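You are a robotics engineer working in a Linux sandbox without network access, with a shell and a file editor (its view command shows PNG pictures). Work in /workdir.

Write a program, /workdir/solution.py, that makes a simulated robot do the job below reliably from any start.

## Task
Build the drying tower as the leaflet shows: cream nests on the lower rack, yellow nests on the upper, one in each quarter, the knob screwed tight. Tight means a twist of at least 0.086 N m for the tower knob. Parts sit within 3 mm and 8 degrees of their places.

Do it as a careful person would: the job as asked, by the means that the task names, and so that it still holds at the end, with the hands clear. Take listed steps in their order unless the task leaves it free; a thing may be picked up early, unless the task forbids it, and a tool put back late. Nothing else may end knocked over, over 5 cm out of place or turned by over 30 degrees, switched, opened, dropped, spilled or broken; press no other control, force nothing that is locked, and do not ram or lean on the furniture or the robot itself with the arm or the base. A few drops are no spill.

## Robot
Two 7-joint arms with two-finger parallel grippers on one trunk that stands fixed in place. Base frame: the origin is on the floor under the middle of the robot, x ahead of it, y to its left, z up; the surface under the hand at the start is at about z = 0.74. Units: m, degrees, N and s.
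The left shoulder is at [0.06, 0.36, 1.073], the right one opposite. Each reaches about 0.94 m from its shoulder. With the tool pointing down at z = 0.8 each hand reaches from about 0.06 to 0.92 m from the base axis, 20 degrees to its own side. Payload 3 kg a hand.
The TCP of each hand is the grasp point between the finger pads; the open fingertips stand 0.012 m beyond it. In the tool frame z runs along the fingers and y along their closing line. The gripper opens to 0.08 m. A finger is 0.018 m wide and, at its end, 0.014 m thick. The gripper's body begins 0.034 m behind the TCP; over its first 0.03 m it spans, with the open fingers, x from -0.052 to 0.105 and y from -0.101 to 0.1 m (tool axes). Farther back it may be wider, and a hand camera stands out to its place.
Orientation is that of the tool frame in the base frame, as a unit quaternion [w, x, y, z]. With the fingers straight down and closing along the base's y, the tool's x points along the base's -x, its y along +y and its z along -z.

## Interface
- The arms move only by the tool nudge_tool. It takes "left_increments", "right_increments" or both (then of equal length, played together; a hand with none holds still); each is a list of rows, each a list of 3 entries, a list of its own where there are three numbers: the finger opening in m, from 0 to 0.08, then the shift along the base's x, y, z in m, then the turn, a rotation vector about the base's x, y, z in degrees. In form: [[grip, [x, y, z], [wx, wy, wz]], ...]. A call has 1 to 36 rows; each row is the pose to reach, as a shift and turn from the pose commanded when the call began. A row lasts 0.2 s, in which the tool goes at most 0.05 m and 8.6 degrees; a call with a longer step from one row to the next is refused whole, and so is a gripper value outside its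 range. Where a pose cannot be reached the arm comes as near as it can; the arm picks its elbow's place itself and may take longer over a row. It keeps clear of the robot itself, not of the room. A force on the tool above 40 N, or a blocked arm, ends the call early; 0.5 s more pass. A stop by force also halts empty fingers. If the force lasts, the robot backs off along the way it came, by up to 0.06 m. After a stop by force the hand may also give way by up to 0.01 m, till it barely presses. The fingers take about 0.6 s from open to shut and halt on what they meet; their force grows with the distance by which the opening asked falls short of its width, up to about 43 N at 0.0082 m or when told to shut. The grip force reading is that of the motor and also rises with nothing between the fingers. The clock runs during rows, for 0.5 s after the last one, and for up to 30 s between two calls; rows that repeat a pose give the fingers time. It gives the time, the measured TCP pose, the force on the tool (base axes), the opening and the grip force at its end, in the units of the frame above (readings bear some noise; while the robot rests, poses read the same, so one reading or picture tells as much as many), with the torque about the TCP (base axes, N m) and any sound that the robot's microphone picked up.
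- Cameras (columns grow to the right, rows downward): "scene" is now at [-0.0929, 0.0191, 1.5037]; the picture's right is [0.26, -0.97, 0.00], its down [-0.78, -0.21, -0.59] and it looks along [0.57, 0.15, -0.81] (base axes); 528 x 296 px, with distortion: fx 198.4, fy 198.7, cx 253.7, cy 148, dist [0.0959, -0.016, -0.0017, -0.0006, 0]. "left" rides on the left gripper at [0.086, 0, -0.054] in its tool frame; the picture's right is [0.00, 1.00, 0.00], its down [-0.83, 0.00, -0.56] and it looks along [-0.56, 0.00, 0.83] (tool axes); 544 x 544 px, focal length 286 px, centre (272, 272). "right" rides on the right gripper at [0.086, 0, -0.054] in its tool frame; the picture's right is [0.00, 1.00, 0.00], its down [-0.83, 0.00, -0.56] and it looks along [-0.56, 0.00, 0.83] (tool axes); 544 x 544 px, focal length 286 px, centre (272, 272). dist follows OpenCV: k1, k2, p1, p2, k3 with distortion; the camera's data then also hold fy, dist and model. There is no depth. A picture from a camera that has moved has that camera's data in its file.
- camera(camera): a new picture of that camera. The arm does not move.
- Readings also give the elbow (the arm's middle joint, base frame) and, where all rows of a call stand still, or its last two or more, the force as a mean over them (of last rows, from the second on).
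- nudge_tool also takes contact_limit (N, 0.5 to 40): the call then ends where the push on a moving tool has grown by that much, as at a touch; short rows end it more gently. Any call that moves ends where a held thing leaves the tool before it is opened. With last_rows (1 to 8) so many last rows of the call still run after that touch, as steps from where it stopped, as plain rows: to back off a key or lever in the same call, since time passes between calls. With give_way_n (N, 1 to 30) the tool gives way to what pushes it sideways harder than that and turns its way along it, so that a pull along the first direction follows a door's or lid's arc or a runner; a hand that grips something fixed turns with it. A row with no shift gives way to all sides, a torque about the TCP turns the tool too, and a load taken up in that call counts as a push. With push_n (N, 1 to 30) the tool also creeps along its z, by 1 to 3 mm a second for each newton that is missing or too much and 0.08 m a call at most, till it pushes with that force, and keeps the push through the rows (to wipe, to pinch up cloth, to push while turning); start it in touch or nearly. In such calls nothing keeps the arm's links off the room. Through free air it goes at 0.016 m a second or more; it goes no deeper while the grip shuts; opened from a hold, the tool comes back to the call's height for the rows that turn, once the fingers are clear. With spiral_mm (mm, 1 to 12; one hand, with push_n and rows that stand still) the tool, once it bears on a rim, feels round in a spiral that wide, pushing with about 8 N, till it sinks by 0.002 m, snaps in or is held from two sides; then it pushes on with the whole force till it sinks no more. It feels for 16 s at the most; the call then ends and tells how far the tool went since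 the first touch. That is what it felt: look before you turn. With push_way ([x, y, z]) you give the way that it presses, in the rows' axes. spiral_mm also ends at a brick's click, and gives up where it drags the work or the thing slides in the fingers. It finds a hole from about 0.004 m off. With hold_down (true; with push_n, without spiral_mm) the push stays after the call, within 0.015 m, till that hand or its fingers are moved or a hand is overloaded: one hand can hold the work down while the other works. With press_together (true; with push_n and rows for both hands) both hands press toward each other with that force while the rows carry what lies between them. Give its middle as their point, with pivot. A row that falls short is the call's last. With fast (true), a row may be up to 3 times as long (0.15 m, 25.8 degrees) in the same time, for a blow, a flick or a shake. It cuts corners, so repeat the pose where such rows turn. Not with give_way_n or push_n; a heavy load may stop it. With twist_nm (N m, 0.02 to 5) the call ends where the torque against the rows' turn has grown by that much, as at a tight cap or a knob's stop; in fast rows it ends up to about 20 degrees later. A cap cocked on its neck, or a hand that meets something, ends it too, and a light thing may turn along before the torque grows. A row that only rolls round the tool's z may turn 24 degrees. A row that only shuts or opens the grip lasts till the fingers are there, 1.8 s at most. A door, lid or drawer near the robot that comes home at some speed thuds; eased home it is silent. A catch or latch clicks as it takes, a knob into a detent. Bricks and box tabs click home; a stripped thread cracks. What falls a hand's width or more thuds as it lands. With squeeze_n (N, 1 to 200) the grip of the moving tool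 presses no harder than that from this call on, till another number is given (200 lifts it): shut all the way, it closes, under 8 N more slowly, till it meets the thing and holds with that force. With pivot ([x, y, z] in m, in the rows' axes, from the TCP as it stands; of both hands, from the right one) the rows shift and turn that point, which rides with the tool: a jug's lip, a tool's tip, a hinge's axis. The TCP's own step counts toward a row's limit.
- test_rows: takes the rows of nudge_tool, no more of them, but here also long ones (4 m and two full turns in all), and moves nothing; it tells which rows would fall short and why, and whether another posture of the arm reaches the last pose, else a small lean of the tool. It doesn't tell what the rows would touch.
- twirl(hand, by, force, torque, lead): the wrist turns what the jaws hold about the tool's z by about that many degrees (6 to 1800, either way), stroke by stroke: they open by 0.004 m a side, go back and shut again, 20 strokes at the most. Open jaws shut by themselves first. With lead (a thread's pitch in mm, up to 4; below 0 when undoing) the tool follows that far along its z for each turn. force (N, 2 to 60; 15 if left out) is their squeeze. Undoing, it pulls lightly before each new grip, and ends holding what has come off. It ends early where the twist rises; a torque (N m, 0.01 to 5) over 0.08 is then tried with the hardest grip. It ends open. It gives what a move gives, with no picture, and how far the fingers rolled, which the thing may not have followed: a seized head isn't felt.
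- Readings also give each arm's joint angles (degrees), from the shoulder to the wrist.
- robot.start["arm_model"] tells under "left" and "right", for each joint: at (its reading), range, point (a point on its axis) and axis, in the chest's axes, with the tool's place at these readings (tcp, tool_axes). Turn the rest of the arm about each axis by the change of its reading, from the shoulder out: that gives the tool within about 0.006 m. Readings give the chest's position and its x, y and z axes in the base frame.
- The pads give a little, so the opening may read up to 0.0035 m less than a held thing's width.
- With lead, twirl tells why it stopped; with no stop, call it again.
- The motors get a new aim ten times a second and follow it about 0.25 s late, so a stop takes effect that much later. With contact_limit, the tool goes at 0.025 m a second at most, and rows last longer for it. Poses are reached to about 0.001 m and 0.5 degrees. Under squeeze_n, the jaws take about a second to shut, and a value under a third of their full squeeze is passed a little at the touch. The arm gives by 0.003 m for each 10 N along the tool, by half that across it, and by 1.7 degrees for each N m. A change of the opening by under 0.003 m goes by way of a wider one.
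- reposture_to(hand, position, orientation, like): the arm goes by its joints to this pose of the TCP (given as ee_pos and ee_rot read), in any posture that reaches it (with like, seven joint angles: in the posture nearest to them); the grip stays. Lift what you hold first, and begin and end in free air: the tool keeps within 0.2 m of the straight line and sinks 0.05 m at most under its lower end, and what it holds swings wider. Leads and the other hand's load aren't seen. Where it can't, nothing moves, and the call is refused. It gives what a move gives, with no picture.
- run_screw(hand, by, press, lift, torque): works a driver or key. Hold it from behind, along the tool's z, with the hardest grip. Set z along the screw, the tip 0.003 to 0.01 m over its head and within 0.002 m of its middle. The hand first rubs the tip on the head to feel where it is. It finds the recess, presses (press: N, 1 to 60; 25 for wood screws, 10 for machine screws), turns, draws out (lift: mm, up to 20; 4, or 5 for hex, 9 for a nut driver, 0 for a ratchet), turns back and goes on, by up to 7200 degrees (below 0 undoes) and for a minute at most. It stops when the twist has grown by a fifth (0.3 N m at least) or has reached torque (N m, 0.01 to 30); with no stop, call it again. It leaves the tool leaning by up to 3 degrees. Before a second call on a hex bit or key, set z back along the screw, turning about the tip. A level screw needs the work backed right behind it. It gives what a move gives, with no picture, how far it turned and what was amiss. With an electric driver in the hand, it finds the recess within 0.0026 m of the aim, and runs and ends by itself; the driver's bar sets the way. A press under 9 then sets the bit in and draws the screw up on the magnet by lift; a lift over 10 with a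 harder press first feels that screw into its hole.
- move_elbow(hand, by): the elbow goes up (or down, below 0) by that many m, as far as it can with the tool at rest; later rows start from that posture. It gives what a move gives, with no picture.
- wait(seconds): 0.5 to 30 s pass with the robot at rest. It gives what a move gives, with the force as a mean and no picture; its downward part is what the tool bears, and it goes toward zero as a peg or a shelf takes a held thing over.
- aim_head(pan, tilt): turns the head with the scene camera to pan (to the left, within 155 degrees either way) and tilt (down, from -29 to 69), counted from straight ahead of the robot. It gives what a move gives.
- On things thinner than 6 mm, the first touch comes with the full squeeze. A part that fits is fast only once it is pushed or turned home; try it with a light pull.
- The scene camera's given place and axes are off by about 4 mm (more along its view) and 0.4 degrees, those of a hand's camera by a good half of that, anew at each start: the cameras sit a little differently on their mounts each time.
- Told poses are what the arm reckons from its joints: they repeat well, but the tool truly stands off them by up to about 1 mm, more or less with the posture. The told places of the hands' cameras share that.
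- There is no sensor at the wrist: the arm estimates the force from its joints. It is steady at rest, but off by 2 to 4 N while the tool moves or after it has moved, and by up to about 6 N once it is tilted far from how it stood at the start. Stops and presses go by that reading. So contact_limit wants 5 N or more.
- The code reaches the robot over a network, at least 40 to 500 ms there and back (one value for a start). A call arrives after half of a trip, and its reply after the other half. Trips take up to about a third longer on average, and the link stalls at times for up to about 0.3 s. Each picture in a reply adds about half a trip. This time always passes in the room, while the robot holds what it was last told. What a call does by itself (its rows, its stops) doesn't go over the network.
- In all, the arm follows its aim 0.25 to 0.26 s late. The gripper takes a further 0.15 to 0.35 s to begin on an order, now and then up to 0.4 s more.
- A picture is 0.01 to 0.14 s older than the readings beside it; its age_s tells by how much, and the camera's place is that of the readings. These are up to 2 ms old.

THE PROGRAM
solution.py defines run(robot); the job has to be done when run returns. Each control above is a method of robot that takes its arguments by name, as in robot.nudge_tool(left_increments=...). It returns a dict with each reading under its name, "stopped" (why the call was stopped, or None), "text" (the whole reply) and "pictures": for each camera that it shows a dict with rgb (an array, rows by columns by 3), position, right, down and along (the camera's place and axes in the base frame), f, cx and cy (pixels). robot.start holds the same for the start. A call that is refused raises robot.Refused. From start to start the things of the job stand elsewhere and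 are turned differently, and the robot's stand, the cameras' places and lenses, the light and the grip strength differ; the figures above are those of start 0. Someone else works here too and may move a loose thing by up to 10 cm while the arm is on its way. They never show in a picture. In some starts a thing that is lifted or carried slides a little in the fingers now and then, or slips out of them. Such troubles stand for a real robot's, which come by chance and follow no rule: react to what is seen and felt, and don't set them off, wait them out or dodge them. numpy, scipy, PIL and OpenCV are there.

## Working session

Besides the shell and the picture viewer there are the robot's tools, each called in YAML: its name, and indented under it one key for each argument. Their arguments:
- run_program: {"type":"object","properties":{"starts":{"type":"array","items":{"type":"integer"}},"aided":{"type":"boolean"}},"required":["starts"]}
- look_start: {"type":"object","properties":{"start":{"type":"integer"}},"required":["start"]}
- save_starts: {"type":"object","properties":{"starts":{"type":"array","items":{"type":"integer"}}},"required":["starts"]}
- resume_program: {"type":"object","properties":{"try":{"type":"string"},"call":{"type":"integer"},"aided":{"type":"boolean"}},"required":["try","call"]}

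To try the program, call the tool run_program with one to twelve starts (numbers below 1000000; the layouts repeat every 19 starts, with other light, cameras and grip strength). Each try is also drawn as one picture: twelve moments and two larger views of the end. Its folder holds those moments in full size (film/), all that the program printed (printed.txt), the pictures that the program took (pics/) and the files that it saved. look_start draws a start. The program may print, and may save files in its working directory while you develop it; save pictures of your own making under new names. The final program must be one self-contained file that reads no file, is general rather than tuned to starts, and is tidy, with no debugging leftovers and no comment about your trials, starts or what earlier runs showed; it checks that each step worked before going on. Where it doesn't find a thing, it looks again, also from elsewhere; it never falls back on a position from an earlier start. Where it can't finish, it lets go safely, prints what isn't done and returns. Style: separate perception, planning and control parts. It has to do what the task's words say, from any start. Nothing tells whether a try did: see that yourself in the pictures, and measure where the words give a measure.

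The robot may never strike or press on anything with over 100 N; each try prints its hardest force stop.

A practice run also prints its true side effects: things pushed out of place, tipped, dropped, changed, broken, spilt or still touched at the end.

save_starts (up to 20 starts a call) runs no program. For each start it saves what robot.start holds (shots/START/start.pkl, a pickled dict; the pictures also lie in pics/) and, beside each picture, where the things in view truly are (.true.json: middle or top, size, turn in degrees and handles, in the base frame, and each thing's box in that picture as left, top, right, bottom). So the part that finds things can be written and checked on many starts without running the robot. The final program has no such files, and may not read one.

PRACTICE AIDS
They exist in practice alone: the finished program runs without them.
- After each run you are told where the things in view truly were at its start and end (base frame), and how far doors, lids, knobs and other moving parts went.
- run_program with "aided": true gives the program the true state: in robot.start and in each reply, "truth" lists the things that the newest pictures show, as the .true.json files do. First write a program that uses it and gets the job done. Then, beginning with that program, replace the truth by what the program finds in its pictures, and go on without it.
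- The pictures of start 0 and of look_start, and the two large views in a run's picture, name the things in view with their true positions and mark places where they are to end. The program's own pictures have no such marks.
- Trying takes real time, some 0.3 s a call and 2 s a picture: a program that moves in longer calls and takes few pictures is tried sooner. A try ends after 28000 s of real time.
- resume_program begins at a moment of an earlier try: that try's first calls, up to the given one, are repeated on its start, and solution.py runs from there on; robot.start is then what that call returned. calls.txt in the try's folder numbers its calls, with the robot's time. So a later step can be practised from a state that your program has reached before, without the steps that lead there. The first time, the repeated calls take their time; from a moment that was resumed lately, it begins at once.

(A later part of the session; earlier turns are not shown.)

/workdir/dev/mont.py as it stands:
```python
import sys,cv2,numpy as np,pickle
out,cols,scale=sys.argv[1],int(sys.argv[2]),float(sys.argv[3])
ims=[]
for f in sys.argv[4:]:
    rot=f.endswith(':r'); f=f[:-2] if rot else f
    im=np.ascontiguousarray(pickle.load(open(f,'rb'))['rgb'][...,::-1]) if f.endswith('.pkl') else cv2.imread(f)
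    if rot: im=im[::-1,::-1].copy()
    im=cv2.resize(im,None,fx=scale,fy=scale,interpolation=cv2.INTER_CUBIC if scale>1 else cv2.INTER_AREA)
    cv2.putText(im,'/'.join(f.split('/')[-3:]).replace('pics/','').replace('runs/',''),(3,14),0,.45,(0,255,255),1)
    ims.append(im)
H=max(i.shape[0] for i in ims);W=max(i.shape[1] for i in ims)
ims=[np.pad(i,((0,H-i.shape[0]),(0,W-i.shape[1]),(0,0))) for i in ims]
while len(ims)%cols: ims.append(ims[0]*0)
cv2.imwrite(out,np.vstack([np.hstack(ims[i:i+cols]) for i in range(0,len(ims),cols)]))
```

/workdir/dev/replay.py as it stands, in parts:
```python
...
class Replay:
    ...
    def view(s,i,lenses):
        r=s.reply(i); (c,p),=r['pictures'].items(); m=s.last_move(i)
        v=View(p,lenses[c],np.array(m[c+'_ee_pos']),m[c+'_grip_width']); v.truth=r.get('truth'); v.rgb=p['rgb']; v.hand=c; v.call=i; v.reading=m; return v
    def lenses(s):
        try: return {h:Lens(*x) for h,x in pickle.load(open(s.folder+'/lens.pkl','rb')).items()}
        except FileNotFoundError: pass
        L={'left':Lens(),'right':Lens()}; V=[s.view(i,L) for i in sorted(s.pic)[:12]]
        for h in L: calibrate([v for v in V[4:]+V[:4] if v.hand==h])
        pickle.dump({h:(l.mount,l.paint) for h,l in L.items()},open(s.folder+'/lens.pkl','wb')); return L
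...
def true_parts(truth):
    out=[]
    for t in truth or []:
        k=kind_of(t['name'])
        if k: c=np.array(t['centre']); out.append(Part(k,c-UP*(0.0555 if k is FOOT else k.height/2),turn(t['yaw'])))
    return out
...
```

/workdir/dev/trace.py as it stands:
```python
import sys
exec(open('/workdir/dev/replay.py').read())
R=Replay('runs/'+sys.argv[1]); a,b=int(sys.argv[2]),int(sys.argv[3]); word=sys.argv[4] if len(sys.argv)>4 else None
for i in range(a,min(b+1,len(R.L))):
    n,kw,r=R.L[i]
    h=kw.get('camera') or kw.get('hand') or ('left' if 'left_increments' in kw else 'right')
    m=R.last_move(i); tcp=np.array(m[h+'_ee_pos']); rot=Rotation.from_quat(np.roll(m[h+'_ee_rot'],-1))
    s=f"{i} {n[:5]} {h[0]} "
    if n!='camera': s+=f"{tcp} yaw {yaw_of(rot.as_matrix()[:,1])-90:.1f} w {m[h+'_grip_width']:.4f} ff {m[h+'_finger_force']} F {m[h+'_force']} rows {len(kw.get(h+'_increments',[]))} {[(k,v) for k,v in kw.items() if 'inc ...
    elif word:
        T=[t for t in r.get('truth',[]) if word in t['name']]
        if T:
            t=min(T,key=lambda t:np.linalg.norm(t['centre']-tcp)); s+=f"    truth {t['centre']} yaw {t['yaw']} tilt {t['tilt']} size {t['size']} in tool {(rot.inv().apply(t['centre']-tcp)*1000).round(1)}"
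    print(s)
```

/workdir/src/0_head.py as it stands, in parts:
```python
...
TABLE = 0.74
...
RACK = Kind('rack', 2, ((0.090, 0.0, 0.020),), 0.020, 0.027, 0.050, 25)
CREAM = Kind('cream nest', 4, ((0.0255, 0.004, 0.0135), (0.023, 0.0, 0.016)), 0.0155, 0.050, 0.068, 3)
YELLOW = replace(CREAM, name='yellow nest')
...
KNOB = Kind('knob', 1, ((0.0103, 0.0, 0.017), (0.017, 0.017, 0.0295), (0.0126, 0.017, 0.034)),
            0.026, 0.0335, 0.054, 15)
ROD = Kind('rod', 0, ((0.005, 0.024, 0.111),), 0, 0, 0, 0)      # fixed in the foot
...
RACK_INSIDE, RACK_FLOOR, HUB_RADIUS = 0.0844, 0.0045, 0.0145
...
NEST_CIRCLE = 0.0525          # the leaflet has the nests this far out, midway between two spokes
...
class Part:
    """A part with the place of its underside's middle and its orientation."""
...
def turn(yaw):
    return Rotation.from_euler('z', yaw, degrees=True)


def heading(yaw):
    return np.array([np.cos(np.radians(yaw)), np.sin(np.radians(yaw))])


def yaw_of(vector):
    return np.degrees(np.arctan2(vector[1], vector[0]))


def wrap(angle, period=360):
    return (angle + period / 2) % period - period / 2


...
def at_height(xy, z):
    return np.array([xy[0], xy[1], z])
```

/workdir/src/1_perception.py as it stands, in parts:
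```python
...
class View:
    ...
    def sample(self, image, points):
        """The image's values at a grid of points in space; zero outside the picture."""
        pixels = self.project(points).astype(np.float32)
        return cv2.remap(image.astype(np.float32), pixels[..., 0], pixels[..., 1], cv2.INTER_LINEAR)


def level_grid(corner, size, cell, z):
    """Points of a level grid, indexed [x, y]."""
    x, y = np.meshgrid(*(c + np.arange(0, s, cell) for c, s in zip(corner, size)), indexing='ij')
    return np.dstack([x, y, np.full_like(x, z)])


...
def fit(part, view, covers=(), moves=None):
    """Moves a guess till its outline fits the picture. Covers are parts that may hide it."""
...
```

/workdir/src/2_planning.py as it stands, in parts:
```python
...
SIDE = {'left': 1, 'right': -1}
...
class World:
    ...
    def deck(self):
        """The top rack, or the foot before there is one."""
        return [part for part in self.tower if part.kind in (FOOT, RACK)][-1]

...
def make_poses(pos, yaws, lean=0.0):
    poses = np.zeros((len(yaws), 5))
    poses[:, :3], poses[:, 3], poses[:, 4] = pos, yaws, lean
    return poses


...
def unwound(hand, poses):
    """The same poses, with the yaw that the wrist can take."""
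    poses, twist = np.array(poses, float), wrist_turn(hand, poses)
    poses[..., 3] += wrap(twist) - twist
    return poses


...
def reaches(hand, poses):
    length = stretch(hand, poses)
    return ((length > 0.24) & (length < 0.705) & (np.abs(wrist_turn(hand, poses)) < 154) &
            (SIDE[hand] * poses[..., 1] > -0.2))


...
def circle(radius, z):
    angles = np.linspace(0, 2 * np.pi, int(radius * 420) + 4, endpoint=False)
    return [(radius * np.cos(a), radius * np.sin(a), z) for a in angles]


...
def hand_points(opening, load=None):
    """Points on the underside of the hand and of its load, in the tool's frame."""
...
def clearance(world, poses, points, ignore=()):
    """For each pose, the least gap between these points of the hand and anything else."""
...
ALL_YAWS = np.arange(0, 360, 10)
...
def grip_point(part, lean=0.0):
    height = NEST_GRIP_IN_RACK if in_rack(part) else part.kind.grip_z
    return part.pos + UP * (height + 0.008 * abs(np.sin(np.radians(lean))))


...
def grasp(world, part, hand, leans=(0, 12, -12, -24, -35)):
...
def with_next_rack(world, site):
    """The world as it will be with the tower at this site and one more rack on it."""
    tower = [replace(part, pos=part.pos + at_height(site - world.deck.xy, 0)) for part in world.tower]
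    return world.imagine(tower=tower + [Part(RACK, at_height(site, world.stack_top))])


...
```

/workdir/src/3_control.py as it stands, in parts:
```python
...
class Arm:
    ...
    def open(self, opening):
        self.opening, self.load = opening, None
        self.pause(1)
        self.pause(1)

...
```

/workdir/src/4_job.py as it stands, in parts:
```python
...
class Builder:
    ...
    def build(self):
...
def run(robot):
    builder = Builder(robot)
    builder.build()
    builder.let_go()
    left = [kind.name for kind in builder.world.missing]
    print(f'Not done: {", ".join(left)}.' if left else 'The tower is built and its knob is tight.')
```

```bash
cd /workdir && cat > /tmp/t.py <<'EOF'
exec(open('dev/replay.py').read())
np.set_printoptions(legacy='1.25',suppress=True)
R=Replay('runs/010_start10',upto=327); B=Builder(R)
_print=print
def print(*a): pass
_iw=in_the_way
def in_the_way(world,site):
    out=_iw(world,site); k=[p for p in world.loose if p.kind is KNOB][0]
    _print(R.i,site,k.pos,[grasp(with_next_rack(world,site),k,h) for h in SIDE]); return out
try: B.build()
except End: pass
w=B.world; k=w.loose[0]; _print(k.pos,w.deck.pos)
for lean in (0,12,-12):
  for h in SIDE:
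    poses=unwound(h,make_poses(grip_point(k,lean),ALL_YAWS,lean)); g=clearance(w,poses,hand_points(KNOB.opening),[k]); i=np.argmax(g)
    _print(h,lean,poses[i],g[i],reaches(h,poses)[i])
EOF
python3 /tmp/t.py
```

```text
34 [0.59 0.13] [0.47424575 0.14937084 0.74      ] [Option(cost=0.3427241212816579, hand='left', pose=array([  0.47424575,   0.14937084,   0.766     , -20.        ,
         0.        ]), gap=0.016000000000000014), Option(cost=0.3915336360710292, hand='right', pose=array([0.47424575, 0.14937084, 0.766     , 0.        , 0.        ]), gap=0.016000000000000014)]
53 [0.59 0.13] [0.47424575 0.14937084 0.74      ] [Option(cost=0.3427241212816579, hand='left', pose=array([  0.47424575,   0.14937084,   0.766     , -20.        ,
         0.        ]), gap=0.016000000000000014), Option(cost=0.3915336360710292, hand='right', pose=array([0.47424575, 0.14937084, 0.766     , 0.        , 0.        ]), gap=0.016000000000000014)]
69 [0.59103318 0.13073191] [0.47424575 0.14937084 0.74      ] [Option(cost=0.3427241212816579, hand='left', pose=array([  0.47424575,   0.14937084,   0.766     , -20.        ,
         0.        ]), gap=0.016000000000000014), Option(cost=0.3915336360710292, hand='right', pose=array([0.47424575, 0.14937084, 0.766     , 0.        , 0.        ]), gap=0.016000000000000014)]
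188 [0.59159076 0.13077083] [0.47424575 0.14937084 0.74      ] [Option(cost=1.8231588845769466, hand='left', pose=array([   0.47424575,    0.14937084,    0.76925389, -190.        ,
        -24.        ]), gap=0.008113094635045948), Option(cost=1.7743493697875754, hand='right', pose=array([  0.47424575,   0.14937084,   0.76925389, 170.        ,
       -24.        ]), gap=0.008113094635045948)]
END at 328 nudge_tool
[0.47424575 0.14937084 0.74      ] [0.59137405 0.13093793 0.818     ]
left 0 [0.47424575 0.14937084 0.766      0.         0.        ] -0.013499999999999956 True
right 0 [0.47424575 0.14937084 0.766      0.         0.        ] -0.013499999999999956 True
left 12 [  0.47424575   0.14937084   0.76766329 -10.          12.        ] -0.0019649517193808252 True
right 12 [  0.47424575   0.14937084   0.76766329 -10.          12.        ] -0.0019649517193808252 True
left -12 [   0.47424575    0.14937084    0.76766329 -220.          -12.        ] -0.013792665311176178 True
right -12 [  0.47424575   0.14937084   0.76766329 140.         -12.        ] -0.013792665311176178 True
```

```bash
cd /workdir && cat > dev/t_nest.py <<'EOF'
"""Measured against true offset of each inspected nest (radial, tangential), in mm."""
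import sys,re
exec(open('dev/replay.py').read())
np.set_printoptions(legacy='1.25',suppress=True)
rows=[]
for f in sys.argv[1:]:
    R=Replay('runs/'+f); L=R.lenses()
    for m in re.finditer(r'\[(\d+) \d+s\] The (\w+) nest lies',open(f'runs/{f}/log.txt').read()):
        c=int(m[1]); v=R.view(c,L); T=true_parts(v.truth); kind=CREAM if m[2]=='cream' else YELLOW
        deck=max((t for t in T if t.kind is RACK),key=lambda t:t.pos[2]); n=min((t for t in T if t.kind is kind),key=lambda t:np.linalg.norm(t.pos-v.tcp))
        d=fit(deck,v,[Part(ROD,at_height(deck.pos,TABLE))]).part; rod=Part(ROD,at_height(d.pos,TABLE))
        s=fit(Part(kind,at_height(n.pos+d.pos-deck.pos,deck.pos[2]+RACK_FLOOR)),v,[rod])
        def off(p,dk):
            a=yaw_of(p.xy-dk.xy); a=a+wrap(dk.yaw+45-a,90); return turn(-a).apply(at_height(p.xy-dk.xy-NEST_CIRCLE*heading(a),0))[:2]*1000
        t,me=off(n,deck),off(s.part,d)
        cam=turn(-yaw_of(n.pos-v.origin)).apply(at_height((s.part.xy-d.xy)-(n.xy-deck.xy),0))[:2]*1000
        rows.append(np.r_[t,me,cam,kind is CREAM])
rows=np.array(rows); print(len(rows))
print('true  mean',rows[:,:2].mean(0).round(2),'sd',rows[:,:2].std(0).round(2),'max',np.linalg.norm(rows[:,:2],axis=1).max().round(2))
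e=rows[:,2:4]-rows[:,:2]; print('error mean',e.mean(0).round(2),'sd',e.std(0).round(2),'max',np.linalg.norm(e,axis=1).max().round(2))
for k in (0,1): r=rows[rows[:,6]==k]; print('cream' if k else 'yellow','along view, across',r[:,4:6].mean(0).round(2),r[:,4:6].std(0).round(2))
print(np.sort(np.linalg.norm(rows[:,:2],axis=1))[-10:].round(1))
EOF
python3 dev/t_nest.py 010_start{0,10,8,14,15,1}
```

```text
92
true  mean [ 0.14 -0.06] sd [0.94 0.95] max 2.88
error mean [0.09 0.19] sd [0.59 0.85] max 3.06
yellow along view, across [-0.25  0.44] [0.37 0.66]
cream along view, across [-0.    0.02] [0.76 0.48]
[2.1 2.1 2.1 2.1 2.1 2.1 2.1 2.1 2.3 2.9]
```

```bash
cd /workdir && cat > dev/t_nest2.py <<'EOF'
"""Top views of nests turned into their own frame."""
import sys,re
exec(open('dev/replay.py').read())
np.set_printoptions(legacy='1.25',suppress=True)
ims=[];seen=set()
for f in sys.argv[1:]:
    R=Replay('runs/'+f); L=R.lenses()
    for m in re.finditer(r'\[(\d+) \d+s\] The (\w+) nest lies',open(f'runs/{f}/log.txt').read()):
        c=int(m[1]); v=R.view(c,L); T=true_parts(v.truth); kind=CREAM if m[2]=='cream' else YELLOW
        deck=max((t for t in T if t.kind is RACK),key=lambda t:t.pos[2]); n=min((t for t in T if t.kind is kind),key=lambda t:np.linalg.norm(t.pos-v.tcp))
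        key=(f,kind.name,round(n.yaw/8))
        if key in seen: continue
        seen.add(key)
        d=fit(deck,v,[Part(ROD,at_height(deck.pos,TABLE))]).part; rod=Part(ROD,at_height(d.pos,TABLE))
        pos=at_height(n.pos+d.pos-deck.pos,deck.pos[2]+RACK_FLOOR); s=fit(Part(kind,pos),v,[rod])
        g=level_grid((-.036,-.036),(.072,.072),.0004,0.013); g=n.rot.apply(g.reshape(-1,3)).reshape(g.shape)+pos
        im=np.dstack([v.sample(v.rgb[...,k],g) for k in (2,1,0)]).astype(np.uint8).copy()
        cv2.circle(im,(90,90),64,(255,255,0),1); e=n.rot.inv().apply(s.part.pos-pos)*1000; w=n.rot.inv().apply(v.origin-pos); w=w/np.linalg.norm(w[:2])*85
        cv2.circle(im,(int(90+w[1]),int(90+w[0])),4,(0,0,255),-1)
        cv2.putText(im,f'{e[0]:.1f} {e[1]:.1f}',(2,12),0,.45,(255,255,255),1); ims.append(im)
ims=ims[:45]
while len(ims)%9: ims.append(ims[0]*0)
cv2.imwrite('/tmp/m.png',np.vstack([np.hstack(ims[i:i+9]) for i in range(0,len(ims),9)]))
EOF
python3 dev/t_nest2.py 010_start{0,10,8,14,15,1}
```

```text
(no output)
```

View /tmp/m.png

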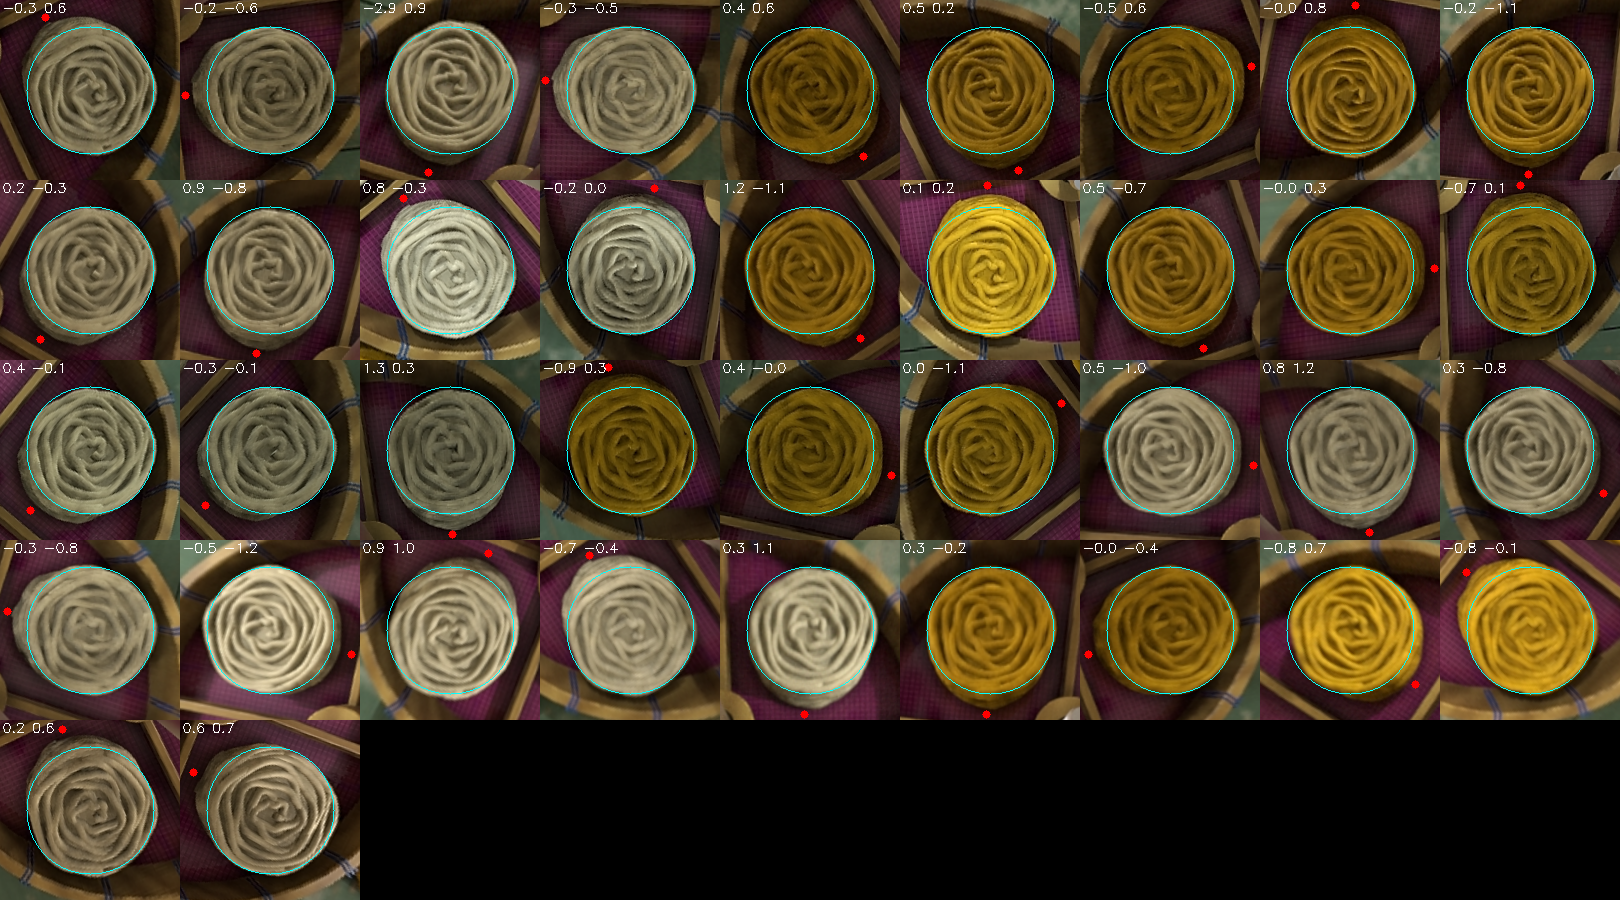

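```bash
cd /workdir && python3 dev/trace.py 010_start0 136 156 cream | cut -c1-190; python3 - <<'EOF'
exec(open('dev/replay.py').read())
R=Replay('runs/010_start0')
for c in (147,155,178): print([(t['name'][:6],t['centre'],t['yaw']) for t in R.L[c][2]['truth'] if t['centre'][2]>0.765])
import subprocess
subprocess.run(['python3','dev/mont.py','/tmp/m.png','3','1']+[R.pic[c]+':r' for c in R.pic if 136<c<156]+[R.pic[178]+':r'])
EOF
```

```text
136 nudge l [ 0.3701 -0.069   1.0604] yaw -139.9 w 0.0678 ff 0.0 F [0.1, 0.7, 0.1] rows 20 [] 
137 nudge l [ 0.3687 -0.0704  0.8052] yaw -139.9 w 0.0678 ff 0.0 F [0.1, 0.0, -0.8] rows 10 [] 
138 camer l     truth [0.369, -0.069, 0.748] yaw 12.0 tilt 0 size [0.051, 0.051, 0.016] in tool [ 1.2 -1.  57.2]
139 nudge l [ 0.3663 -0.0717  0.7902] yaw -140.4 w 0.0678 ff 0.1 F [-0.4, 0.2, -1.0] rows 3 [] 
140 nudge l [ 0.3664 -0.0719  0.756 ] yaw -139.9 w 0.0678 ff 0.0 F [-0.2, 0.5, -0.1] rows 7 [('contact_limit', 6)] 
141 camer l     truth [0.369, -0.069, 0.748] yaw 12.0 tilt 0 size [0.051, 0.051, 0.016] in tool [ 3.9 -0.5  8. ]
142 nudge l [ 0.3663 -0.072   0.756 ] yaw -139.9 w 0.0495 ff 9.4 F [-0.5, 0.3, -0.1] rows 1 [('squeeze_n', 3)] stopped in row 1 (left hand): the held thing left the tool; 
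143 nudge l [ 0.3663 -0.072   0.7559] yaw -139.9 w 0.0498 ff 5.8 F [-0.4, 0.5, -0.1] rows 2 [] 
144 camer l     truth [0.368, -0.069, 0.748] yaw 12.0 tilt 0 size [0.051, 0.051, 0.016] in tool [ 3.2 -1.2  7.9]
145 nudge l [ 0.366  -0.0716  0.8057] yaw -139.9 w 0.0498 ff 6.0 F [0.5, 0.8, -2.1] rows 6 [] 
146 nudge l [0.5373 0.0521 0.8299] yaw -134.5 w 0.0498 ff 5.9 F [0.0, 0.4, -1.3] rows 11 [] 
147 camer l     truth [0.539, 0.055, 0.822] yaw 18.0 tilt 0 size [0.051, 0.051, 0.016] in tool [ 3.3 -0.8  7.9]
148 nudge l [0.5346 0.0484 0.8085] yaw -134.5 w 0.0498 ff 6.2 F [0.1, 1.6, -0.7] rows 4 [] 
149 nudge l [0.5357 0.0487 0.8085] yaw -134.9 w 0.0498 ff 5.9 F [0.3, 0.7, -0.6] rows 3 [] 
150 nudge l [0.5359 0.05   0.7889] yaw -135.0 w 0.0498 ff 6.2 F [0.8, 0.5, -0.4] rows 5 [('contact_limit', 5)] 
151 nudge l [0.5356 0.0487 0.7889] yaw -135.0 w 0.0600 ff 0.0 F [0.4, 0.8, -0.2] rows 1 [] 
152 nudge l [0.5356 0.0488 0.7889] yaw -135.0 w 0.0600 ff 0.0 F [0.5, 0.9, -0.1] rows 1 [] 
153 nudge l [0.5358 0.049  0.8383] yaw -135.0 w 0.0600 ff 0.0 F [-0.3, 1.0, -1.5] rows 6 [] 
154 nudge l [0.5352 0.0493 0.8394] yaw -174.5 w 0.0600 ff 0.0 F [0.6, 1.7, -1.7] rows 11 [] 
155 camer l     truth [0.537, 0.053, 0.776] yaw 17.0 tilt 0 size [0.051, 0.051, 0.016] in tool [ 1.9 -3.5 63.4]
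156 nudge l [0.4574 0.245  1.0602] yaw -87.1 w 0.0600 ff 0.1 F [0.9, -1.3, -0.3] rows 20 [] 
[('tower ', [0.574, 0.09, 0.796], -101.0), ('cream ', [0.539, 0.055, 0.822], 18.0), ('cream ', [0.535, 0.126, 0.776], 65.0), ('cream ', [0.61, 0.127, 0.776], -7.0), ('pink m', [0.573, 0.09, 0.774], -90.0), ('leafle', [0.873, 0.154, 0.873], -90.0), ('lid', [0.638, -0.6, 0.888], -90.0), ('sample', [0.638, -0.6, 0.84], -90.0)]
[('tower ', [0.574, 0.09, 0.796], -101.0), ('cream ', [0.537, 0.053, 0.776], 17.0), ('cream ', [0.535, 0.126, 0.776], 65.0), ('cream ', [0.61, 0.127, 0.776], -7.0), ('pink m', [0.573, 0.09, 0.774], -90.0), ('leafle', [0.873, 0.154, 0.873], -90.0), ('lid', [0.638, -0.6, 0.888], -90.0), ('sample', [0.638, -0.6, 0.84], -90.0)]
[('tower ', [0.574, 0.09, 0.796], -101.0), ('cream ', [0.537, 0.053, 0.776], 17.0), ('cream ', [0.535, 0.126, 0.776], 65.0), ('cream ', [0.612, 0.052, 0.776], -88.0), ('cream ', [0.61, 0.127, 0.776], -7.0), ('pink m', [0.573, 0.09, 0.774], -90.0), ('leafle', [0.873, 0.154, 0.873], -90.0)]
```

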